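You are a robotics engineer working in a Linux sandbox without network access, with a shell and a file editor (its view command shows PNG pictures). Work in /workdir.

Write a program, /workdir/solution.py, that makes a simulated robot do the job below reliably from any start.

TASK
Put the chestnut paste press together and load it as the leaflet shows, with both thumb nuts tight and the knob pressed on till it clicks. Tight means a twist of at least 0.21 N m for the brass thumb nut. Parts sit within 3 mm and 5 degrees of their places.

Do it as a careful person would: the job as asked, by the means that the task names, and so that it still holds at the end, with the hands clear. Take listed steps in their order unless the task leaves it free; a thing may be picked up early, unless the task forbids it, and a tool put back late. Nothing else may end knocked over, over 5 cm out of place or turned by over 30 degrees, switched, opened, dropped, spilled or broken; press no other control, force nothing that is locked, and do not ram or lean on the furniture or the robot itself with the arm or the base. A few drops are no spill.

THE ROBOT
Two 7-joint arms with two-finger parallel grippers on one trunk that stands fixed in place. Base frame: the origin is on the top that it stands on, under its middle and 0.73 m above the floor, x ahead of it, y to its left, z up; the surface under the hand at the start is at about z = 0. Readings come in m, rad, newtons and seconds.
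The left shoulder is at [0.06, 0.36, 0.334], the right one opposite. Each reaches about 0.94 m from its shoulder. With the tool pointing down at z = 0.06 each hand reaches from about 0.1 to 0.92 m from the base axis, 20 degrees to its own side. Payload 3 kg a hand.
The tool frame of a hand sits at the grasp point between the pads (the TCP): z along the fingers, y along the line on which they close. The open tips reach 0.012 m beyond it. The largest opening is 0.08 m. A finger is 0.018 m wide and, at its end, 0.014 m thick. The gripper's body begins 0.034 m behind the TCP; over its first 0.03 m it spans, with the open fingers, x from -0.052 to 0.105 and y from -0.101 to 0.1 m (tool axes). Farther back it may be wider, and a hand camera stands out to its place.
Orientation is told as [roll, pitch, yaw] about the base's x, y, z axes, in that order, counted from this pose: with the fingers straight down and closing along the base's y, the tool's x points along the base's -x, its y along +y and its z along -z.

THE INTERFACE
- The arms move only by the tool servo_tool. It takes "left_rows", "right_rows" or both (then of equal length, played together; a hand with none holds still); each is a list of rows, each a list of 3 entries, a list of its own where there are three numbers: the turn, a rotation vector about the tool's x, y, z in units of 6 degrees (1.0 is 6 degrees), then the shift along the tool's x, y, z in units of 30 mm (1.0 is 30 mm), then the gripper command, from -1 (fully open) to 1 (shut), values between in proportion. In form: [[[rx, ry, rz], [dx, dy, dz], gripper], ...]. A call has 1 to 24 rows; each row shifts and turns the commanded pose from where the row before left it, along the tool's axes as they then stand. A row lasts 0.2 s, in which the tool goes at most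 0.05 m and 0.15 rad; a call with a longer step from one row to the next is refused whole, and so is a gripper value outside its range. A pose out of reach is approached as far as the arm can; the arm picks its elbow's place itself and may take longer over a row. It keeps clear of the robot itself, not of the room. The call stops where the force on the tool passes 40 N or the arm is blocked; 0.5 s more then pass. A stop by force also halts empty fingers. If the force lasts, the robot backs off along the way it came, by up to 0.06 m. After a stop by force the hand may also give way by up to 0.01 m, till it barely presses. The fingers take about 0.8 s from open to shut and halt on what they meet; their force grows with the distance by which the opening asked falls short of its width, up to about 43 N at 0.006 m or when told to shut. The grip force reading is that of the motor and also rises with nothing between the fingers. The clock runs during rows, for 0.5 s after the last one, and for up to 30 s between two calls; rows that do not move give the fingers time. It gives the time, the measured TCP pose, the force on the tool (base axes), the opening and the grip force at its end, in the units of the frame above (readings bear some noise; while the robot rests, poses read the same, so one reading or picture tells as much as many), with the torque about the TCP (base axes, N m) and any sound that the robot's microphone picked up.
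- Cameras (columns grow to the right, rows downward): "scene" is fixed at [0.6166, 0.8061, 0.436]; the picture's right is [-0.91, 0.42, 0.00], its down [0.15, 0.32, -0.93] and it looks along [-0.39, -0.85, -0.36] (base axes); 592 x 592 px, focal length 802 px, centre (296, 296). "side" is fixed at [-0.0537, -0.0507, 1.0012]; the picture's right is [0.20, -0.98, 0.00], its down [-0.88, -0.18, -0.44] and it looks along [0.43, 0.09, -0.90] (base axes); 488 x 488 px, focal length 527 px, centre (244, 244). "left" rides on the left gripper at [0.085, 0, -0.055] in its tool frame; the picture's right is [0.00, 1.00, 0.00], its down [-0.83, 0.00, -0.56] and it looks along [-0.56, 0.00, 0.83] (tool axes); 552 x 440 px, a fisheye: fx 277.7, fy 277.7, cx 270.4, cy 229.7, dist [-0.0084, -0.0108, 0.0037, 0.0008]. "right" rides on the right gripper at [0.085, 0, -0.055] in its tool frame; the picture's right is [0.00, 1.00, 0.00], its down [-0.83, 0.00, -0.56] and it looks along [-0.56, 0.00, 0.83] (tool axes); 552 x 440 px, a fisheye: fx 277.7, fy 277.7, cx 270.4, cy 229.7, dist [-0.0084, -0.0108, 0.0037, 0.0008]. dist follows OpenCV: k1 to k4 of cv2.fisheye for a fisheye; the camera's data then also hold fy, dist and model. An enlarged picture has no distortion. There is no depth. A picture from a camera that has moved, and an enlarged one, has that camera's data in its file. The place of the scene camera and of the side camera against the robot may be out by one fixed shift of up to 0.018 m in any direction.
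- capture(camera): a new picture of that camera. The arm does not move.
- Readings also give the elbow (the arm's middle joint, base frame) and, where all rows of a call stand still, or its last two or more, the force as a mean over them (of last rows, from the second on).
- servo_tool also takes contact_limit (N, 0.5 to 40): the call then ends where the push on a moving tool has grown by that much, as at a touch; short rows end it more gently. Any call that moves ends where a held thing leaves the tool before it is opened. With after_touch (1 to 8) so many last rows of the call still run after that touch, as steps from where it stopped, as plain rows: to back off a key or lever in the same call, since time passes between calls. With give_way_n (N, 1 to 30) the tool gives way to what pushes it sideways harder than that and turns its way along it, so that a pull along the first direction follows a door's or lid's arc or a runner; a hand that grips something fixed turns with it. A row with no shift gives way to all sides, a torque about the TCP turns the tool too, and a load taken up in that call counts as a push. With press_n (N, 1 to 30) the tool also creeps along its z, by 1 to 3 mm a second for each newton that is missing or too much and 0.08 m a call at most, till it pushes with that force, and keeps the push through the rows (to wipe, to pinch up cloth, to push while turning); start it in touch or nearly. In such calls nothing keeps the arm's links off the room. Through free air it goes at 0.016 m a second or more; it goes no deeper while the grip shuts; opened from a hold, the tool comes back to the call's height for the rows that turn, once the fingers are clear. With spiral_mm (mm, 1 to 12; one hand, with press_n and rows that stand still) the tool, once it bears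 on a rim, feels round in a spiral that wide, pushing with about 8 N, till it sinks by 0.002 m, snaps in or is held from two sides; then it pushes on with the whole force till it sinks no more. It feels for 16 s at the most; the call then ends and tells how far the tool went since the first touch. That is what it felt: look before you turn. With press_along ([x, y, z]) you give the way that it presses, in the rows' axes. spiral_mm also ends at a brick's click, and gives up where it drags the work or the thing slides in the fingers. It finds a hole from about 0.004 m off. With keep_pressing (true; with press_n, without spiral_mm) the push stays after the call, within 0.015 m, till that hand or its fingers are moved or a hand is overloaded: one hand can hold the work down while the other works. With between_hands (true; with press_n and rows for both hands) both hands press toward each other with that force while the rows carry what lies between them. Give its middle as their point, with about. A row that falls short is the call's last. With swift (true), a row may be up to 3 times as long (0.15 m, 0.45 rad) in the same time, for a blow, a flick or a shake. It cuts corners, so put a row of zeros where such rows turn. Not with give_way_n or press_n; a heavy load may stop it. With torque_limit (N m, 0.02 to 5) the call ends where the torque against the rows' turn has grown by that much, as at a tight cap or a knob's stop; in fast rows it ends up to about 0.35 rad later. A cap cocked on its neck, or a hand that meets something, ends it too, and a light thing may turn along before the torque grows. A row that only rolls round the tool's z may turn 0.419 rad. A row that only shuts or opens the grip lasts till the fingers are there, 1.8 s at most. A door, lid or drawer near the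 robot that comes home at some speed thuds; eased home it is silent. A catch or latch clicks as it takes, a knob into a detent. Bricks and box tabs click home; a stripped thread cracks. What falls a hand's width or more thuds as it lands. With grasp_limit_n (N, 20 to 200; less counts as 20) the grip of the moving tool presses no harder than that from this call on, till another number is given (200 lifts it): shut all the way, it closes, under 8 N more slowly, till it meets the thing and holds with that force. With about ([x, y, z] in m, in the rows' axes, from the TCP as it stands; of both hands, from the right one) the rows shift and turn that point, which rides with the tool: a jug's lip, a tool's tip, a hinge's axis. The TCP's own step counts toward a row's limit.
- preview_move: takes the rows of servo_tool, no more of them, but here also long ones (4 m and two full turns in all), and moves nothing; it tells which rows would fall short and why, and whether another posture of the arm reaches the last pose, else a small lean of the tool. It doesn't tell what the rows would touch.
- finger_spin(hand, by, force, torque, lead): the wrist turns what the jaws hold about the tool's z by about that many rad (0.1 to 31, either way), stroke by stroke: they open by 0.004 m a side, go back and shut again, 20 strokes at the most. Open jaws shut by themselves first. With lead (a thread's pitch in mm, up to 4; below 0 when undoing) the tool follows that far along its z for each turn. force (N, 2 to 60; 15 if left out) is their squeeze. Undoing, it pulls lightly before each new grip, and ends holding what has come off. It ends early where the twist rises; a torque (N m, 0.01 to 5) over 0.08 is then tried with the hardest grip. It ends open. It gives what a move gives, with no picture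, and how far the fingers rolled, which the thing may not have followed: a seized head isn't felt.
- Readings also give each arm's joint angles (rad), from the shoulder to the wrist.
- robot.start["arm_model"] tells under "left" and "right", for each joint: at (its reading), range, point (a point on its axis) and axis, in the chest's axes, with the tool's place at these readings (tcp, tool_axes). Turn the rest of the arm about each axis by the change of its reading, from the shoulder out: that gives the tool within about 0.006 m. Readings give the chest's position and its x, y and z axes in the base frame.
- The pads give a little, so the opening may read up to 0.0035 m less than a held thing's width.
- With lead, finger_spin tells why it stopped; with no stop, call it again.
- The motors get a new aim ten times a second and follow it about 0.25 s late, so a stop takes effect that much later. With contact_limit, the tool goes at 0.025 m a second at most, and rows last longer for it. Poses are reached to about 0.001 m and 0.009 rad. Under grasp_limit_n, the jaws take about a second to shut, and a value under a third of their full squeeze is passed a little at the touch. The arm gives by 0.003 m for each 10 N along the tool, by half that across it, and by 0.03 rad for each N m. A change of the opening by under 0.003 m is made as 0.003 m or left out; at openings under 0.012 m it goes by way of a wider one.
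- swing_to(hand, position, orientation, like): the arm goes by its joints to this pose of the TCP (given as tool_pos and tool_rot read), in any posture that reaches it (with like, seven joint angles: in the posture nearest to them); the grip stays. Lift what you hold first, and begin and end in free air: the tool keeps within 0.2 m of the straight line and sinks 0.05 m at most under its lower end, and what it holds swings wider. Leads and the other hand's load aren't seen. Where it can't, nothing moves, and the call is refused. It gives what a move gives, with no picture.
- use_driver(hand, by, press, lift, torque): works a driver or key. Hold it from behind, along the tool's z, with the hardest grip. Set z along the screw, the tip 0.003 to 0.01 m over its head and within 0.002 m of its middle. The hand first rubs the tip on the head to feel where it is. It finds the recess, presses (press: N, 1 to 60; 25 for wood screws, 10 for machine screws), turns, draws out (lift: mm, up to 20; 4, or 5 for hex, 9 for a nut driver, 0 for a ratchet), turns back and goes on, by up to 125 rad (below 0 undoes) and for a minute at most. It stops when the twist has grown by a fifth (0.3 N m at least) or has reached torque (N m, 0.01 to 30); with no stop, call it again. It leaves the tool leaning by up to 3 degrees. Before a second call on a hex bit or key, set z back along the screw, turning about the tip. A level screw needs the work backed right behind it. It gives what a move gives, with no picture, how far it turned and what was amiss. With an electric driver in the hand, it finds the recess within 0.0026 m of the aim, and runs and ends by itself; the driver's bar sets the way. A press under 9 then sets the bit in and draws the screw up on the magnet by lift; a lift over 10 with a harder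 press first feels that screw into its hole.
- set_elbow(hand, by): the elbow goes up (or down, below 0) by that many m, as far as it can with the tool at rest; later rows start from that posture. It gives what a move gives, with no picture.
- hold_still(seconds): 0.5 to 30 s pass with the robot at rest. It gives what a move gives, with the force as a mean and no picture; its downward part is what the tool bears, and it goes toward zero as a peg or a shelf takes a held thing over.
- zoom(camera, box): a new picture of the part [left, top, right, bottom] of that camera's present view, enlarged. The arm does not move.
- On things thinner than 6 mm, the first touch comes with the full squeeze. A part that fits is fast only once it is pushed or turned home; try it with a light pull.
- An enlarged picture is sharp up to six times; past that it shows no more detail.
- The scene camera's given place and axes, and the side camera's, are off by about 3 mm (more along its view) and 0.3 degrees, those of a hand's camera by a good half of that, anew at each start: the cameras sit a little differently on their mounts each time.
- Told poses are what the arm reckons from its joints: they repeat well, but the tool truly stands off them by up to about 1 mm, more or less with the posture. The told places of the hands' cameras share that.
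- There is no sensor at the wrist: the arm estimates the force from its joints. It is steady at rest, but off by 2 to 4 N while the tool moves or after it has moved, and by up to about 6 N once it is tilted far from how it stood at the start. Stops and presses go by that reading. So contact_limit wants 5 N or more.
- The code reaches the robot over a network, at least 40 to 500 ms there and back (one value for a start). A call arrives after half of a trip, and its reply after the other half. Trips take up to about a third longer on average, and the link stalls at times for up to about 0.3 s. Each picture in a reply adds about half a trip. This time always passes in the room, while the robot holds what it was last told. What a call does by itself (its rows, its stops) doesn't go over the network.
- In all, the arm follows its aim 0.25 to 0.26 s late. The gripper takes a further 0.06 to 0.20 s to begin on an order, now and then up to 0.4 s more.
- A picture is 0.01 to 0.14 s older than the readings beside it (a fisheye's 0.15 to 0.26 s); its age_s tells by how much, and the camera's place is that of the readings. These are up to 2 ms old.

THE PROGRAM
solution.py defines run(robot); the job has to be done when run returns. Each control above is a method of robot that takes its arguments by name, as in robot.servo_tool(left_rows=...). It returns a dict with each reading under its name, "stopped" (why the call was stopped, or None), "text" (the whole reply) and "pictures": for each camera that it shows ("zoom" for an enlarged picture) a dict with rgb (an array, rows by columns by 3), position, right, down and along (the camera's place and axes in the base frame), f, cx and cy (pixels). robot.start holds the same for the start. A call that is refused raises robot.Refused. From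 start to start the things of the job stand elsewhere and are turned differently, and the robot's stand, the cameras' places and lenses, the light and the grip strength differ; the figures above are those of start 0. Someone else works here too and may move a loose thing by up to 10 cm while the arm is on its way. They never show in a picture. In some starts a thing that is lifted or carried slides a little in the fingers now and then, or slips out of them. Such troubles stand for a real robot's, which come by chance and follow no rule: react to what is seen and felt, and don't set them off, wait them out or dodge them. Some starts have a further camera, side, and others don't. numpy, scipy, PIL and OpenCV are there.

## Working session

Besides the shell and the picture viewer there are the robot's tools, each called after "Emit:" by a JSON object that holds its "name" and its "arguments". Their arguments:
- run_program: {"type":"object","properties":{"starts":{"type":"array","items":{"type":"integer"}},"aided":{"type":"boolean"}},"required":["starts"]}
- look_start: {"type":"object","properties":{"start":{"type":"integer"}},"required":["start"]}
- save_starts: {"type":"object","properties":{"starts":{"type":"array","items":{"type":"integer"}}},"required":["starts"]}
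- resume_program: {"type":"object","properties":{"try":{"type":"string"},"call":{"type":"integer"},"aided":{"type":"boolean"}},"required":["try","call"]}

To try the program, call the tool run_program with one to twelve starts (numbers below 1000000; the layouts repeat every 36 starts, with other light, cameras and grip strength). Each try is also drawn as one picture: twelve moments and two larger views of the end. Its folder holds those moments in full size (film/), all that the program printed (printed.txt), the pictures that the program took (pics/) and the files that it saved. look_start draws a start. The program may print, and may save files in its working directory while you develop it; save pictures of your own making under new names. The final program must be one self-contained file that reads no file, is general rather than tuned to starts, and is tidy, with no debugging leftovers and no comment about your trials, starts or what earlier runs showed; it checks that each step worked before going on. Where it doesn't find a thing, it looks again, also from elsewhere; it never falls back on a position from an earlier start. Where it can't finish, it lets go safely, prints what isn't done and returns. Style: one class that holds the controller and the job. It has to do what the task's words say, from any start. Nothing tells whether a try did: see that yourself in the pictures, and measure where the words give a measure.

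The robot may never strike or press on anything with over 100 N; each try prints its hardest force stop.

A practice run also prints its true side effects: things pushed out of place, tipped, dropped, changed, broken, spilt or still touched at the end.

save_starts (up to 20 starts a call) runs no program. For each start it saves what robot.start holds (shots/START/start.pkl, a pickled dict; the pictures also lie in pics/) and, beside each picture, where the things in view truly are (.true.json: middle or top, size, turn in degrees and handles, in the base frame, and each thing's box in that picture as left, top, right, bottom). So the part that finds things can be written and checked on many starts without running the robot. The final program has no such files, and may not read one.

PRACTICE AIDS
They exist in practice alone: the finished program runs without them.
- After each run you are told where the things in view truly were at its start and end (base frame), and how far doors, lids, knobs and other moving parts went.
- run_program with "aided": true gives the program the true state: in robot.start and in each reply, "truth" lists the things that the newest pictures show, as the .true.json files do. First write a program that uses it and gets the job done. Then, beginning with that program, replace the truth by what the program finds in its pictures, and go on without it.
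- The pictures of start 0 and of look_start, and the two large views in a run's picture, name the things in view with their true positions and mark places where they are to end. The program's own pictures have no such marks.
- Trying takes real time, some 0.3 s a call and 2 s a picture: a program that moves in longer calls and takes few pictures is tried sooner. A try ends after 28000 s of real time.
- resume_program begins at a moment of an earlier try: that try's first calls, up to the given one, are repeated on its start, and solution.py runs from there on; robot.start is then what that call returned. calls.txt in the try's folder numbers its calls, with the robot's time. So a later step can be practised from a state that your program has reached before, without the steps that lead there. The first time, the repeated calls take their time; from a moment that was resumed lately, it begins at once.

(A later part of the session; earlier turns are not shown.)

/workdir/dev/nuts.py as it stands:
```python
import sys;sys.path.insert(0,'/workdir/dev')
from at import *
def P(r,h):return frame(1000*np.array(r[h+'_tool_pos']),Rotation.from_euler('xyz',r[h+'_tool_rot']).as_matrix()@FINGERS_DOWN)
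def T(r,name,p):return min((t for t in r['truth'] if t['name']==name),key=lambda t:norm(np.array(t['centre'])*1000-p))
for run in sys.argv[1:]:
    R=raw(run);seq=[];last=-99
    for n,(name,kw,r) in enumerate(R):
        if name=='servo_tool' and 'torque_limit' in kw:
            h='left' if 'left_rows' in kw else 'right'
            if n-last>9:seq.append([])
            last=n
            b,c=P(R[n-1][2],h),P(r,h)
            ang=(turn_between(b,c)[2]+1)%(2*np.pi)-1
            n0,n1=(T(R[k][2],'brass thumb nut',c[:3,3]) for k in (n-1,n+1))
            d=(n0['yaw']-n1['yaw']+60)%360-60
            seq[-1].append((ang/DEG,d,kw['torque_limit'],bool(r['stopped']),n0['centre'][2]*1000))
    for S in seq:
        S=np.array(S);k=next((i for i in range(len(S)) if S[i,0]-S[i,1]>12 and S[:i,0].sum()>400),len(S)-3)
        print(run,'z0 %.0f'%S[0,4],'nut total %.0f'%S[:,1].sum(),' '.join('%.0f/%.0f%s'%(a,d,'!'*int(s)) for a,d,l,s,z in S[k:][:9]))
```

View /workdir/pics/a.png

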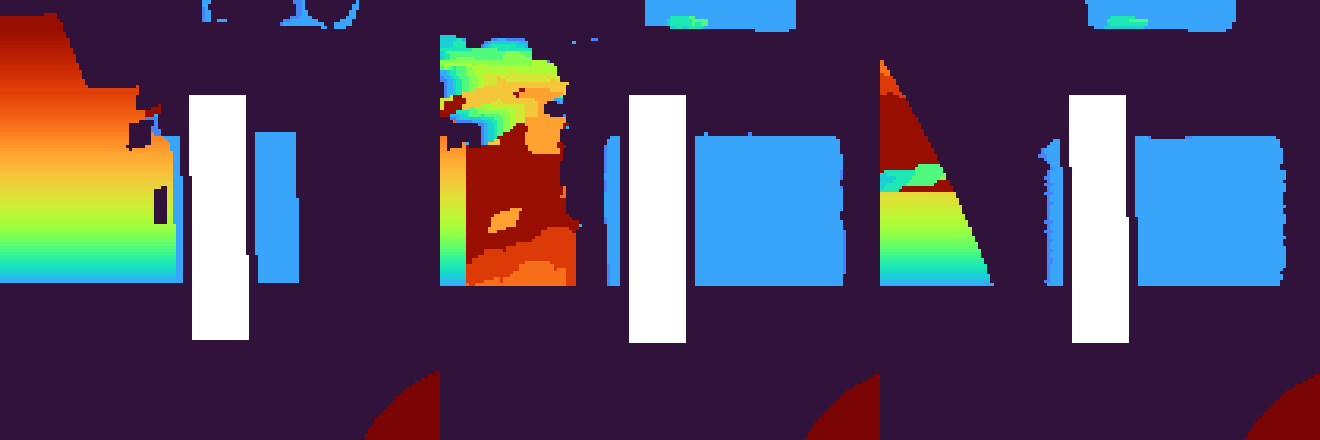

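```bash
cd /workdir; cat src/b_kin.py; grep -n "LEAFLET" -A22 src/c_parts.py | head -60; grep -n "def alike" -A14 src/*.py
```

```text
# ----------------------------------------------------------------------------------------------
# The robot's arms and hands
# ----------------------------------------------------------------------------------------------

SIDES = {"left": -1, "right": 1}
OTHER = {"left": "right", "right": "left"}
JOINT_LOW = np.array([-2.862, -1.728, -2.862, 0.105, -2.862, -0.576, -3.648])
JOINT_HIGH = np.array([2.862, 1.728, 2.862, 3.037, 2.862, 3.124, 2.077])
UPPER_ARM, FOREARM, HAND_LINK = np.array([[82.5, 0, 316], [-82.5, 0, 384], [-88, 0, 207]])
FOREARM_BULGE = np.array([(0, 80, 0), (0, 80, -60), (0, 70, -120)])
PARKED = np.array([-1.5, 0.2, 0, 0.6, 0, 2.34, 0])
READY = np.array([0, -0.5, 0, 2.5, 0, 1.14])
POLE = np.array([(-15, 0, 100), (-135, 0, 700)])
POLE_GAP = 160
FINGER_TIP = 12

# The hand without fingers and camera, as boxes in the tool frame: (x from, to, y from, to, z from, to).
HAND_BOXES = [(-22, 22, -101, 101, -50, -33), (-31, 31, -101, 101, -105, -50),
              (-52, -27, -16, 16, -86, -44), (25, 85, -13, 13, -102, -60),
              (-44, 44, -22, 22, -190, -103), (-35, 35, -44, 44, -190, -145), (-35, 35, -92, 92, -145, -103)]
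CAMERA_CUBE = frame((85, 0, -55), spin(1, -34 * DEG))


def shoulder(hand):
    return np.array([60.0, -360.0 * SIDES[hand], 334.0])


def limbs(hand, joints):
    """The places of the elbow and the wrist, and the forearm's axes, for one posture or many."""
    q1, q2, q3, q4 = np.transpose(joints)[:4]
    upper = spin(2, SIDES[hand] * q1) @ spin(1, q2) @ spin(2, SIDES[hand] * q3)
    lower = upper @ spin(1, q4)
    elbow = shoulder(hand) + upper @ UPPER_ARM
    return elbow, elbow + lower @ FOREARM, lower


def forward(hand, joints):
    """The tool's pose in a posture."""
    _, wrist, lower = limbs(hand, joints)
    last = lower @ spin(2, SIDES[hand] * joints[4]) @ spin(1, joints[5])
    return frame(wrist + last @ HAND_LINK, last @ spin(2, SIDES[hand] * joints[6]))


def from_pole(points):
    return norm(np.cross(points - POLE[0], unit(POLE[1] - POLE[0])))


def postures(hand, pose):
    """All joint angles that reach a pose, for a fine sweep of the last joint."""
    side = SIDES[hand]
    q7 = np.linspace(JOINT_LOW[6], JOINT_HIGH[6], 500)
    last = pose[:3, :3] @ spin(2, -side * q7)
    reach = pose[:3, 3] - last @ HAND_LINK - shoulder(hand)
    local = np.einsum("nij,ni->nj", last, reach)
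    a, b = norm(UPPER_ARM), norm(FOREARM)
    crook = np.arctan2(UPPER_ARM[0], UPPER_ARM[2]) - np.arctan2(FOREARM[0], FOREARM[2])
    with np.errstate(invalid="ignore"):
        q4 = np.arccos((norm(reach) ** 2 - a * a - b * b) / (2 * a * b)) + crook
        span = spin(1, -q4) @ UPPER_ARM + FOREARM
        spread = np.arccos(span[:, 2] / np.hypot(local[:, 0], local[:, 2]))
    found = []
    for q6 in np.arctan2(-local[:, 0], local[:, 2]) + np.array([spread, -spread]):
        fifth = last @ spin(1, -q6)
        seen = np.einsum("nij,ni->nj", fifth, reach) * span[:, :1]
        q5 = -np.arctan2(seen[:, 1], seen[:, 0])
        upper = fifth @ spin(2, -q5) @ spin(1, -q4)
        for k in (1, -1):
            found.append(np.c_[side * np.arctan2(k * upper[:, 1, 2], k * upper[:, 0, 2]),
                               k * np.arccos(np.clip(upper[:, 2, 2], -1, 1)),
                               side * np.arctan2(k * upper[:, 2, 1], -k * upper[:, 2, 0]), q4,
                               side * q5, (q6 - JOINT_LOW[5]) % (2 * np.pi) + JOINT_LOW[5], q7])
    found = np.vstack(found)
    return found[((found > JOINT_LOW + 0.03) & (found < JOINT_HIGH - 0.03)).all(1)]


def easiest_posture(hand, pose, below=None):
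    """The least strained joint angles for a pose, and their strain (infinite if there are none).

    Given a posture below, they are ones from which the arm can glide down to it. An arm with its
    elbow turned aside can't do that through the upright stand of its shoulder.
    """
    found = postures(hand, pose)
    found = found[(found[:, 1] > -1.25) & (abs(found[:, 2]) < 2.05) & (found[:, 3] > 0.6)]
    if below is None:
        found = found[abs(found[:, 2]) < 1.9]
    elif abs(below[2]) > 0.25 and below[1] > 0:
        found = found[(found[:, 1] > 0.15) & (abs(found - below).max(1) < 1.1)]
    else:
        found = found[abs(found - below).max(1) < 0.7]
    elbow, wrist, _ = limbs(hand, found)
    spare = from_pole(np.linspace(elbow, wrist, 7)).min(0, initial=np.inf) - POLE_GAP
    room = np.minimum(found - JOINT_LOW, JOINT_HIGH - found)
    strain = (3 * np.exp(-room / 0.15).sum(1) + 3 * np.exp((0.6 - found[:, 3]) / 0.15) + 2 * np.exp(-abs(spare) / 8)
              + 1.5 * np.minimum(abs(found[:, 2]), found[:, 2] ** 2) + 0.7 * found[:, 4] ** 2)
    strain[spare < 0] = np.inf
    return (found[strain.argmin()], strain.min()) if np.isfinite(strain).any() else (None, np.inf)


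def nearest_posture(hand, pose, joints):
    found = postures(hand, pose)
    return found[norm(found - joints).argmin()]


def box_skin(box, spacing=6):
    """Points on the surface of a box."""
    ticks = [np.linspace(low, high, int((high - low) / spacing) + 2)
             for low, high in zip(box[::2], box[1::2])]
    grid = np.stack(np.meshgrid(*ticks), -1).reshape(-1, 3)
    return grid[((grid == box[::2]) | (grid == box[1::2])).any(1)]


def finger_boxes(opening):
    gap = opening / 2
    one = [(-9, 9, gap, gap + 14, -6, FINGER_TIP), (-11, 11, gap + 2, gap + 20, -16, -6),
           (-11, 11, gap + 2, gap + 26, -34, -16)]
    return one + [(x0, x1, -y1, -y0, z0, z1) for x0, x1, y0, y1, z0, z1 in one]


HAND_SKIN = np.vstack([box_skin(box) for box in HAND_BOXES] + [apply(CAMERA_CUBE, box_skin((-15, 15) * 3))])


@lru_cache(64)
def hand_skin(opening):
    return np.vstack([HAND_SKIN] + [box_skin(box, 4) for box in finger_boxes(opening)])


115:LEAFLET = [
116-    leaflet_step("cup", 18, [("base", 23.5)], 54, 7.5),
117-    leaflet_step("shelf", 62, ON_POSTS, 11.7, 1.5, spots=((0, -22.15), (0, 22.15))),
118-    leaflet_step("die", 62, [("shelf", 70)], 39, 17),
119-    leaflet_step("ring", 78, [("die", 92)], 7, 1.5, spots=((0, -23.2), (0, 23.2)), short=13.5),
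120-    leaflet_step("barrel", 85, [("die", 92)], 49.2, 33),
121-    leaflet_step("paste", 92, [("barrel", 135)], 36.8, 25, short=20),
122-    leaflet_step("piston", 127, [("barrel", 135)], 12, 57, short=1),
123-    leaflet_step("sleeve", 70, ON_POSTS, 18, 71, at=-POST),
124-    leaflet_step("sleeve", 70, ON_POSTS, 18, 71, at=POST),
125-    leaflet_step("bar", 152, [("base", 212), *ON_POSTS], 34, 2, spots=((-42, 0), (42, 0))),
126-    leaflet_step("bush", 152, [("piston", 212), ("piston", 202), ("bar", 162)], 30, 10.5, short=7),
127-    leaflet_step("nut", 162, ON_POSTS, 28, 3, at=-POST, short=6),
128-    leaflet_step("nut", 162, ON_POSTS, 28, 3, at=POST, short=6),
129-    leaflet_step("knob", 203, [("piston", 212)], 38, 5, short=2),
130-]
131-
132-# Where a part may be gripped that lies on its side or stands on its head: a height on its axis, and its width there.
133-SIDE_GRIPS = {"cup": [(16, 54)], "die": [(14, 54)], "barrel": [(34, 49.2)], "paste": [(22, 36.8)],
134-              "piston": [(62, 12), (45, 12), (28, 12)], "sleeve": [(68, 18), (45, 18)], "bush": [(13, 30)],
135-              "nut": [(10, 28)], "knob": [(15, 38)]}
136-HEAD_GRIPS = {"cup": [(16, 53)], "die": [(12, 54)], "bush": [(10, 30)], "nut": [(7, 28)], "knob": [(15, 38)]}
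137-
--
184:    return [Record(kind="base", pose=base)] + [seated(step, base) for step in LEAFLET[:len(press) - 1]]
185-
186-
187-def nearest_alike(kind, pose, other):
188-    return min(alike(kind, pose), key=lambda pose: norm(turn_between(other, pose)))
189-
190-
191-def alike(kind, pose):
192-    """The poses that a part's symmetry makes the same."""
193-    ends = [pose, turned_over(kind, pose)] if kind in ("barrel", "paste", "sleeve") and on_side(pose) else [pose]
194-    yaws = range(0, 360, 180 if SHAPES[kind].slab else 10)
195-    return [end @ upright((0, 0, 0), yaw * DEG) for end in ends for yaw in yaws]
196-
197-
src/c_parts.py:191:def alike(kind, pose):
src/c_parts.py-192-    """The poses that a part's symmetry makes the same."""
src/c_parts.py-193-    ends = [pose, turned_over(kind, pose)] if kind in ("barrel", "paste", "sleeve") and on_side(pose) else [pose]
src/c_parts.py-194-    yaws = range(0, 360, 180 if SHAPES[kind].slab else 10)
src/c_parts.py-195-    return [end @ upright((0, 0, 0), yaw * DEG) for end in ends for yaw in yaws]
src/c_parts.py-196-
src/c_parts.py-197-
```

```bash
cd /workdir; sed -n 1,58p src/h_job.py; sed -n 140,345p src/h_job.py
```

```text
# ----------------------------------------------------------------------------------------------
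# The job
# ----------------------------------------------------------------------------------------------

# Where each hand camera looks at the table from (x, y, yaw), first and when that isn't enough.
STATIONS = [{"left": [(360, 520, 0), (450, 180, 0), (220, 140, 0)],
             "right": [(360, -480, 0), (450, -180, 0), (220, -140, 0)]},
            {"left": [(260, 680, -40), (470, 380, -60), (380, 60, -30)],
             "right": [(260, -640, 40), (470, -380, 60), (380, -60, 30)]}]
SEARCH_ORDER = ["shelf", "bar", "ring", "die", "paste", "bush", "nut", "knob", "piston", "sleeve", "cup", "barrel"]
GRIP_LIMITS = {"cup": 20, "ring": 20, "barrel": 20, "nut": 36}
SEAT_SUPPORTS = {"ring": 0.55, "barrel": 0.27, "piston": 0.42}
DRAG_OPENING = 48
OVER_PISTON = 182
THREAD_LEAD = 1.25 / (2 * np.pi)
THREAD = 6 * 2 * np.pi
TIGHT, JAMMED = 0.24, 0.8
NUDGES = [[(0, 0, 0)], [(0, 0, 0), *circle(1.3, count=4)], [(0, 0, 0), *circle(2.2, count=6)]]
ATTEMPTS = 15
REFUSED, TROUBLED = 25, 6
STILL = np.zeros((2, 3))


class Job:
    """Drives the robot through the leaflet. A move that goes wrong raises RuntimeError."""

    def __init__(self, robot):
        self.robot = robot
        self.readings = robot.start
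        self.asked = {hand: self.opening(hand) for hand in SIDES}
        self.fisheyes = {hand: lens_of(robot.start["pictures"][hand]) for hand in SIDES}
        self.told_mounts = {hand: inverse(self.pose(hand)) @ told_eye(robot.start["pictures"][hand])
                            for hand in SIDES}
        self.mounts = {}
        self.room = Record(heights=np.float32(2000) * (CELLS[..., 0] > UNSEEN_FROM), brink=UNSEEN_FROM,
                           holders=np.zeros(MAP_SIZE, bool))
        self.loose = []
        self.press = []
        self.to_do = list(LEAFLET)
        self.hand = "left"
        self.load = None
        self.clicked = False
        self.lost = True
        self.own_ground = np.ones(MAP_SIZE, bool)
        self.backdrop = []
        self.fallen = {}
        self.vague = set()
        self.doubts = []
        self.way = None
        self.shunned = []
        self.unseen = None
        self.troubles = 0
        self.fresh = False

    # Readings and plain moves of the working hand

        self.asked[self.hand] = min(opening, 80)
        self.play([STILL], **options)

    def skin(self):
        """Points on the hand and its load, in the tool's frame."""
        load = [bounds(Record(kind=self.load.part.kind, pose=inverse(self.load.grasp)), 0)] if self.load else []
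        return np.vstack([hand_skin(self.opening())[::2], *load])

    def maps(self, hand, angle=None, without=None):
        """What one hand has to keep clear of, with the other arm waiting at an angle."""
        heights = self.room.heights.copy()
        stamp_idle_arm(heights, OTHER[hand], angle or self.joints(OTHER[hand])[0])
        for part in self.loose + self.press:
            if part is not without:
                stamp_part(heights, part.kind, part.pose)
        return maps_of(heights, self.room.brink)

    def swing(self, goal):
        """Swings to a posture, if need be from higher up; tells whether there was a clear way."""
        chain = route(self.maps(self.hand), self.hand, self.joints(), goal, self.skin())
        if not chain and self.pose()[2, 3] < TALLEST + 140:
            self.lift(100, 30)
            return self.swing(goal)
        for joints in chain:
            self.swing_straight(self.joints(), joints)
        return bool(chain)

    def swing_straight(self, start, goal):
        """Swings from one posture to another; with a load in short swings, which don't fling it if it
        slips. Close to itself the robot only lets the tool glide."""
        pose = forward(self.hand, goal)
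        way = norm((pose - forward(self.hand, start))[:3, 3])
        if stray(self.hand, start, goal) < 140 and (way < 60 or not self.load):
            try:
                angles = Rotation.from_matrix(pose[:3, :3] @ FINGERS_DOWN).as_euler("xyz")
                while self.command("swing_to", hand=self.hand, position=(pose[:3, 3] / 1000).tolist(),
                                   orientation=angles.tolist(), like=goal.tolist()):
                    self.check_load()
                return
            except self.robot.Refused:
                if abs(goal - start).max() < 0.3:
                    self.glide(pose, 25)
                    return
        self.swing_straight(start, (start + goal) / 2)
        self.swing_straight((start + goal) / 2, goal)

    def rise(self):
        """Takes the hand and its load up, slowly at first, until they clear everything."""
        points = apply(self.pose(), self.skin())
        height, rows = TALLEST - FINGER_TIP - points[:, 2].min(), []
        for way, pace in (((0, 0, min(height, 32)), 8), (way_out(self.room.brink, points), 8),
                          ((0, 0, max(height - 32, 0)), 30)):
            count = int(np.ceil(norm(way) / pace))
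            rows += [((0, 0, 0), way @ self.pose()[:3, :3] / max(count, 1))] * count
        if height > 2 and self.play(rows):
            self.check_load()
            self.rise()

    def waits(self, hand, angle):
        return abs((self.joints(hand) - np.r_[angle, PARKED[1:]]) / (1, 2, 2, 2, 2, 2, 2)).max() < 0.25

    def waiting_angle(self, hand, poses):
        """The angle at which an arm waits so that its shoulder housing is out of the way of some poses."""
        x, y = min((pose[:2, 3] - shoulder(hand)[:2] for pose in poses), key=norm)
        away = np.arctan2(SIDES[hand] * y, x) - np.pi
        angle = PARKED[0] if np.hypot(x, y) > 340 else round(float(np.clip(away, -2.8, -1.3)), 1)
        return self.joints(hand)[0] if self.waits(hand, angle) else angle

    def use(self, hand, angle=PARKED[0]):
        """Makes one hand the working one; the other arm goes to wait at an angle."""
        other = OTHER[hand]
        if not self.waits(other, angle):
            self.hand = hand
            if norm((self.pose()[:3, 3] - shoulder(other))[:2]) < 300:
                self.swing(np.r_[READY, self.joints()[6]])
            self.hand = other
            if not self.swing(np.r_[angle, PARKED[1:]]):
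                raise RuntimeError("the other arm can't get out of the way")
        self.hand = hand

    # Looking

    def view(self, picture):
        view = view_of(picture, told_eye(picture) @ inverse(self.told_mounts[self.hand]), self.mounts[self.hand])
        mask_hand(view, self.opening())
        return view

    def zoom(self, middle, half):
        """An enlarged picture of a part of the hand camera's view."""
        middle = np.clip(middle, half, self.fisheyes[self.hand].size - half)
        box = np.r_[middle - half, middle + half].astype(float)
        return self.robot.zoom(camera=self.hand, box=box.tolist())["pictures"]["zoom"]

    def look_at(self, points):
        eye = self.pose() @ self.mounts[self.hand]
        pixels = through(self.fisheyes[self.hand], apply(inverse(eye), points))
        low, high = pixels.min(0), pixels.max(0)
        return self.view(self.zoom((low + high) / 2, np.clip(max(high - low) / 2, 48, 170)))

    def set_camera_right(self):
        told = self.told_mounts[self.hand]
        picture = self.zoom(self.fisheyes[self.hand].centre + (0, 105), np.array([160, 65]))
        self.mounts[self.hand] = shifted(told, -mount_error(view_of(picture, told_eye(picture) @ inverse(told), told)))

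    def survey(self):
        """Maps the table and finds the base and the parts that are still to be fitted. The pictures,
        without these parts, are kept as the backdrop against which one that falls is looked for."""
        wide, close = [], []
        for stations in STATIONS:
            for hand in sorted(SIDES, key=lambda hand: hand != self.hand):
                self.use(hand)
                self.grip(80)
                for x, y, yaw in stations[hand]:
                    axes = tool_axes(yaw * DEG, 22 * DEG)
                    tool = frame((x, y, 450) - axes @ self.told_mounts[hand][:3, 3], axes)
                    if not self.swing(easiest_posture(hand, tool)[0]):
                        raise RuntimeError("there is no clear way for the arm")
                    self.play([STILL])
                    if hand not in self.mounts:
                        self.set_camera_right()
                    wide.append(self.view(self.robot.capture(camera=hand)["pictures"][hand]))
                    close.append(self.view(self.zoom(self.fisheyes[hand].centre - (0, 60), 150)))
            self.room = room_of(wide, self.room.holders)
            for view in close:
                mask_leaflets(view, self.room)
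            sure = self.find_press(close) and self.find_parts(close)
            if sure and self.troubles < 3:
                break
        if not self.press:
            raise RuntimeError("the base is not to be seen")
        for part in self.press[:1] + self.loose:
            take_out(self.room, part)
        if sure and self.own_ground.all():
            self.own_ground = grown(self.room.bare, 4) | np.any([footprint(part, 80) for part in self.loose], 0)
        if not self.fallen:
            self.backdrop = close
            for view, part in product(close, self.loose):
                mask_out(view, bounds(part, 12))
        self.lost = False

    def choose(self, views, kind, allowed):
        """The likeliest part of a kind on the allowed cells; None if nothing is like it."""
        looks, fallen, found = LOOKS[kind], kind in self.fallen, []
        doubts = [doubt.view for doubt in self.doubts if doubt.kind == kind]

        def trust(part):
            belied = any(sighted(view, part, (), 0.5, fallen) is None for view in doubts[-3:])
            return 0.6 ** belied * (1 if fallen or lean_of(part.pose) < FALLEN else 0.6)

        def rank(part):
            way = min((norm(part.pose[:2, 3] - place) for place in self.fallen.get(kind, ())), default=0)
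            return part.likeness * (1 + 1 / (1 + (way / 250) ** 2))

        usual, toppled = [(z, 0) for z in looks.rests], [(0, lean) for lean in looks.leans]
        table = allowed & ~footprint(self.press[0], 5)
        searches = [(table, usual), (table, toppled)]
        if fallen:
            perches = allowed & grown(self.room.holders | footprint(self.press[0], 0), SHAPES[kind].radius)
            near = np.any([norm(CELLS[..., :2] - place) < 160 for place in self.fallen[kind]], 0)
            searches = [(table & near, usual + toppled), (table & ~near, usual + toppled),
                        (perches, product(PERCHES, [0, *looks.leans]))]
            views = views + doubts[-1:]
        for cells, rests in searches:
            for part in find(views, kind, cells, rests, self.backdrop if fallen else ()):
                if part.likeness > 0.4 * looks.usual:
                    part.likeness *= trust(part)
                    found.append(part)
            best = max(found, key=rank, default=None)
            if best and rank(best) > 1.3 * looks.usual:
                break
        if best and (doubts or fallen):
            rests = sorted([best, *other_rests(views, best)], key=lambda part: -crispness(views, part))[:6]
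            best.pose = max(rests, key=lambda part: trust(part) * crispness(views, part) + 0.03 * (part is best)).pose
        return best

    def find_press(self, views):
        """Finds the base, with whatever is fitted to it; tells whether its place is known."""
        covered, best = cv2.blur(self.room.bare.astype(np.float32), (41, 41)) < 0.8, 0.3
        for base in self.press[:1] + find(views, "base", self.room.within & covered, [(0, 0)]):
            press = moved_press(self.press or [base], base.pose)
            fit(views, [group(press, (3, 3, 2, 0, 0, 3))], reaches=(2, 1.5, 1, 1))
            score = likeness(views, press[0], press)
            if score > best:
                self.press, best = moved_press(press, levelled(press[0].pose)), score
        return bool(self.press)

    def find_parts(self, views):
        """Notes the kinds that are not found beyond doubt; tells whether there are none."""
        self.loose, self.vague = [], set()
        for kind in sorted((step.kind for step in self.to_do),
                           key=lambda kind: (kind in self.fallen, SEARCH_ORDER.index(kind))):
            allowed = self.room.within & self.own_ground
            for other in self.loose:
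                allowed &= ~footprint(other, 0.7 * (SHAPES[kind].slab or (0, SHAPES[kind].radius))[1])
            part = self.choose(views, kind, allowed)
            if part:
                part.pose = settled(part)
                self.loose.append(part)
            if not part or part.likeness < 0.65 * LOOKS[kind].usual or (
                    kind in self.fallen and sum(in_sight(view, part.pose[:3, 3]) for view in views) < 3):
                self.vague.add(kind)
        return not self.vague

    def sight_part(self, part):
        """Measures where a loose part stands, from close by."""
        others = [other for other in [*self.loose, *self.press, POLE_FOOT] if other is not part]
```

```bash
cd /workdir; grep -n "def room_of" -B42 -A62 src/f_find.py; cat src/d_room.py
```

```text
175-        return settled(seen)
176-    return None
177-
178-
179-def press_in(view, press, reach, others=()):
180-    """A press as one close picture shows it: the whole within reach of where it was, and each part
181-    within the play of its seat."""
182-    kept = moved_press(press, press[0].pose)
183-    shift = best_shift(view, kept, lattice((reach, reach, 0), reach / 8), others, reach / 12)
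184-    slid = moved_press(press, shifted(press[0].pose, shift))
185-    for whole in (kept, slid):
186-        fit([view], [group(whole, PRESS_SPREAD)], others, reaches=(1.2, 0.9, 0.6, 0.45))
187-    seen = slid if support(view, slid, others) > 1.1 * support(view, kept, others) + 0.02 else kept
188-    for part in seen[:0:-1]:
189-        part.pose = shifted(part.pose, best_shift(view, [part], SEAT_PLAY, [*seen, *others], 0.2, 1))
190-    plays = [group([part], play_of(part.kind)) for part in seen[1:]]
191-    fit([view], [group(seen, PRESS_SPREAD), *plays], others, reaches=(0.6, 0.45, 0.3, 0.25, 0.2, 0.2))
192-    return seen
193-
194-
195-def play_of(kind):
196-    lean = 1.5 if kind in ("paste", "piston", "knob") else 0
197-    return 0.5, 0.5, 0.4, lean, lean, 0.3 if SHAPES[kind].slab else 0
198-
199-
200-def table_mask(view):
201-    _, greenness, warmth = view.tints.transpose(2, 0, 1)
202-    mask = (abs(greenness) < 0.035) & (abs(warmth) < 0.22) & (view.rgb.max(2) < 220) & (view.open > 0)
203-    return cv2.morphologyEx(mask.astype(np.uint8), cv2.MORPH_OPEN, np.ones((5, 5), np.uint8))
204-
205-
206-def carved_heights(views):
207-    """How high things may be at most: where a picture shows the table, all in front of it is free."""
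208-    heights = np.full(MAP_SIZE, TALLEST, np.float32)
209-    masks = [table_mask(view) for view in views]
210-    for z in (0, 8, 16, 25, 35, 50, 65, 80, 100, 125, 150, 180, 220):
211-        for view, mask in zip(views, masks):
212-            unknown = heights == TALLEST
213-            heights[unknown] = np.where(sample(mask, project(view, cell_middles(z)[unknown])), z, TALLEST)
214-    return heights
215-
216-
217:def room_of(views, holders):
218-    """The bare table, the walls and the window sill, the leaflets that lean back, and lesser things,
219-    among them the holders that are known already."""
220-    heights = carved_heights(views)
221-    x, y, _ = cell_middles(0).transpose(2, 0, 1)
222-    bare = heights == 0
223-    ahead = (x > ROBOT_FRONT) & ~bare
224-    leaning = ahead & cv2.morphologyEx((~bare).astype(np.uint8), cv2.MORPH_OPEN, np.ones((85, 85))).astype(bool)
225-    leaning = grown(leaning, 12) & ahead
226-    foot = np.maximum.accumulate(np.where(leaning, -np.inf, x), 0)
227-    ramps = np.where(leaning, np.minimum(heights - LEAFLET_SLOPE * x, 12 - LEAFLET_SLOPE * foot), -np.inf)
228-    heights[leaning] = np.minimum(np.maximum.accumulate(ramps, 0) + LEAFLET_SLOPE * x, TALLEST)[leaning]
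229-    heights[~ahead] = 0
230-    back = x[bare.sum(1) > 40].max()
231-    walls = (x > back - 5) | (y < y[:, bare.sum(0) > 15].min() + 5)
232-    heights[walls & (y > MAP_CORNER[1] + 20)] = 2000
233-    ground = ~leaning & ~walls
234-    return Record(heights=heights, brink=back - SILL_DEPTH, bare=bare, leaning=leaning, lesser=ahead & ground,
235-                  holders=holders, within=grown(bare, 90) & ground & (robot_heights() == 0))
236-
237-
238-def mask_leaflets(view, room):
239-    some = room.leaning & grown(room.bare, 170) & (room.heights <= TALLEST)
240-    points = cell_middles(0)[some] + np.outer(room.heights[some], (0, 0, 1))
241-    pixels = np.round(project(view, points)).astype(int)
242-    pixels = pixels[((pixels >= 0) & (pixels < view.lens.size)).all(1)]
243-    cover = np.zeros_like(view.open)
244-    cover[pixels[:, 1], pixels[:, 0]] = 1
245-    view.open[cv2.morphologyEx(cover, cv2.MORPH_CLOSE, np.ones((15, 15))) > 0] = 0
246-    view.fields = {}
247-
248-
249-def footprint(body, margin):
250-    heights = np.zeros(MAP_SIZE, np.float32)
251-    stamp_part(heights, body.kind, raised(body.pose, 1))
252-    return grown(heights > 0, margin)
253-
254-
255-def take_out(room, part):
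256-    """Takes a part out of the room's map and lowers what it rests on to the height of a holder."""
257-    own = footprint(part, 6)
258-    if corners_of(part.kind, part.pose)[:, 2].min() > 3 or part.kind == "paste":
259-        _, labels = cv2.connectedComponents(room.lesser.astype(np.uint8))
260-        room.holders |= room.lesser & np.isin(labels, labels[own]) & footprint(part, 60)
261-    else:
262-        room.bare |= own
263-    np.minimum(room.heights, HOLDER_TOP, out=room.heights, where=room.lesser & grown(room.holders, 10))
264-    room.heights[own & (room.heights <= TALLEST)] = 0
# ----------------------------------------------------------------------------------------------
# The room as a map of heights
# ----------------------------------------------------------------------------------------------

CELL = 2
MAP_CORNER = np.array([-300, -1000])
MAP_SIZE = (650, 1000)
MARGINS = (0, 2, 4, 6, 10, 14, 20, 30)
ROBOT_FRONT = 200
UNSEEN_FROM = 650
TALLEST = 280
HOLDER_TOP = 14
IDLE_ARM_TOPS = (420, 700)
LEAFLET_SLOPE = 1.65
SILL_DEPTH = 62
SILL_LEVELS = (205, 275)
CELLS = np.moveaxis(np.indices(MAP_SIZE + (1,)), 0, -1)[:, :, 0] * CELL + (*(MAP_CORNER + CELL / 2), 0)


def cell_middles(z):
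    return CELLS + (0, 0, z)


def distances(mask):
    return CELL * cv2.distanceTransform((~mask).astype(np.uint8), cv2.DIST_L2, 5).clip(0, sum(MAP_SIZE))


def grown(mask, margin):
    return distances(mask) <= margin


def cell_of(points):
    index = ((points[..., :2] - MAP_CORNER) // CELL).astype(int)
    return np.clip(index[..., 0], 0, MAP_SIZE[0] - 1), np.clip(index[..., 1], 0, MAP_SIZE[1] - 1)


def stamp(heights, outline, top):
    """Raises the map to top within the convex hull of some points."""
    corners = np.round(((outline[:, :2] - MAP_CORNER) / CELL - 0.5)[:, ::-1] * 16).astype(np.int32)
    patch = cv2.fillConvexPoly(np.zeros(MAP_SIZE, np.uint8), cv2.convexHull(corners), 1, shift=4)
    np.maximum(heights, top, out=heights, where=patch > 0)


def stamp_part(heights, kind, pose):
    form = SHAPES[kind]
    if lean_of(pose) > FALLEN:
        stamp(heights, corners_of(kind, pose), corners_of(kind, pose)[:, 2].max())
    if form.slab:
        a, b, _, top = form.slab
        corners = apply(pose, [(x, y, top) for x in (-a, a) for y in (-b, b)])
        stamp(heights, corners, corners[:, 2].max())
    for x, outline in form.lathes:
        for radius, z in outline:
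            rim = apply(pose, circle(radius, z, x))
            stamp(heights, rim, rim[:, 2].max())


@lru_cache(None)
def robot_heights():
    """The robot's feet and the leaning pole between them, with the room that they are to be left."""
    heights = np.zeros(MAP_SIZE, np.float32)
    stamp(heights, circle(55), 62)
    stamp(heights, np.vstack([circle(12, 0, x, y) for x in (-88, 62) for y in (-18, 18)]), 110)
    for x, _, z in np.linspace(*POLE, 25):
        stamp(heights, np.vstack([circle(34, 0, x), circle(34, 0, -200)]), z + 25)
    for hand in SIDES:
        x, y, _ = shoulder(hand)
        stamp(heights, np.vstack([circle(90, 0, x, y), circle(100, 0, x - 70, y)]), 140)
        stamp(heights, circle(90, 0, x, y), 400)
    return heights


def stamp_idle_arm(heights, hand, angle):
    """The shoulder housing and the upper arm of an arm that waits with its first joint at an angle."""
    x, y, _ = shoulder(hand)
    dx, dy, _ = spin(2, SIDES[hand] * angle) @ (0, 62, 0)
    stamp(heights, np.vstack([circle(92, 0, x + dx, y + dy), circle(92, 0, x - dx, y - dy)]), IDLE_ARM_TOPS[0])
    stamp(heights, circle(90, 0, x, y), IDLE_ARM_TOPS[1])


def widened(heights, margin):
    return cv2.dilate(heights, cv2.getStructuringElement(cv2.MORPH_ELLIPSE, (2 * (margin // CELL) + 1,) * 2))


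def maps_of(heights, brink):
    """The map grown sideways: by each of the margins for the hand, and by the forearm's radius.
    From the brink on, a window sill overhangs the table; only the hand may pass under it."""
    hand = [np.maximum(heights, robot_heights())]
    for more in np.diff(MARGINS):
        hand.append(widened(hand[-1], more))
    solid = np.maximum(heights, np.float32(SILL_LEVELS[1]) * (CELLS[..., 0] > brink))
    return Record(hand=np.array(hand), arm=widened(widened(solid, 24), 24), brink=brink)


def clearance(maps, points):
    """The widest of the margins that the points keep from everything; -1 if they touch."""
    i, j = cell_of(points)
    x, _, z = points.T
    to_sill = maps.brink - x[(z > SILL_LEVELS[0]) & (z < SILL_LEVELS[1])].max(initial=0)
    kept = int(((maps.hand[:, i, j] < z).all(1) & (MARGINS < to_sill)).sum())
    return MARGINS[kept - 1] if kept else -1


def way_out(brink, points):
    """The shift that brings points out from under the sill."""
    return np.array([min(brink - 15 - points[:, 0].max(), 0), 0, 0])
```

```bash
cd /workdir/dev; python3 nuts.py 060_start56 060_start79 060_start80 060_start23 2>&1 | cut -c1-220 | tail -30; python3 story.py 060_start23 060_start79 060_start80 2>/dev/null | cut -c1-300
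```

```text
060_start56 z0 176 nut total 2175 40/6 8/0! 40/0 2/1! 40/0 3/0! 40/0
060_start56 z0 176 nut total 2176 40/5 21/0! 40/1 0/0! 40/0 61/1! 40/0 11/0! 40/0
060_start79 z0 176 nut total 2178 40/24 2/-3! 40/6 16/-1! 40/1 19/0! 40/1
060_start79 z0 176 nut total 2179 40/6 5/0! 39/1 13/0! 40/0 14/0! 39/0
060_start80 z0 176 nut total 2176 40/18 1/2! 39/1 5/-1! 39/1 3/0! 40/1
060_start80 z0 176 nut total 2179 40/15 8/0! 40/2 14/0! 39/0 11/0! 39/1
060_start23 z0 176 nut total 2172 83/70! 40/3 0/0! 40/1 1/0! 40/0 115/1 0/0! 40/0
== 060_start23
   bar | 13.7 r0 | hover | 17.8 l24 R | 3.4 l0 | !slip | #502 S (300,-3):0.79 | 2.8 r0
   nut | 2.9 r0 | 2.5 r0 | !slip | #682 S (354,-128):0.77 (309,407,L96):0.37 | 2.9 r0 | inf | #908 S (309,407,L97):0.21 | inf | ROOM None | !no hand can bring it to its place | #965 S (308,408,L95):0.21 | inf | ROOM None | !no hand can bring it to its place | #1022 S (308,407,L96):0.22 | inf | ROOM 
== 060_start79
   paste | 2.5 r0 | !gone | #279 S (335,-144):0.84 | 2.0 l0
== 060_start80
   cup | 8.2 r0 | !slip | #128 S (279,183):0.30
   ring | 6.4 r0 | !gone | #263 S (313,68):0.91 | 6.3 r0
   sleeve | 12.5 l12 | 6.8 r12 | !slip | #484 S (415,410):0.69 (413,354):0.65 | 12.1 l12 | 7.4 r12 | 7.3 l0
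   nut | 4.2 r0 | 23.2 l36 R | 22.6 l36 R | !slip | #942 S (565,-66):0.67 | 17.7 l12 R | 3.5 r0
```

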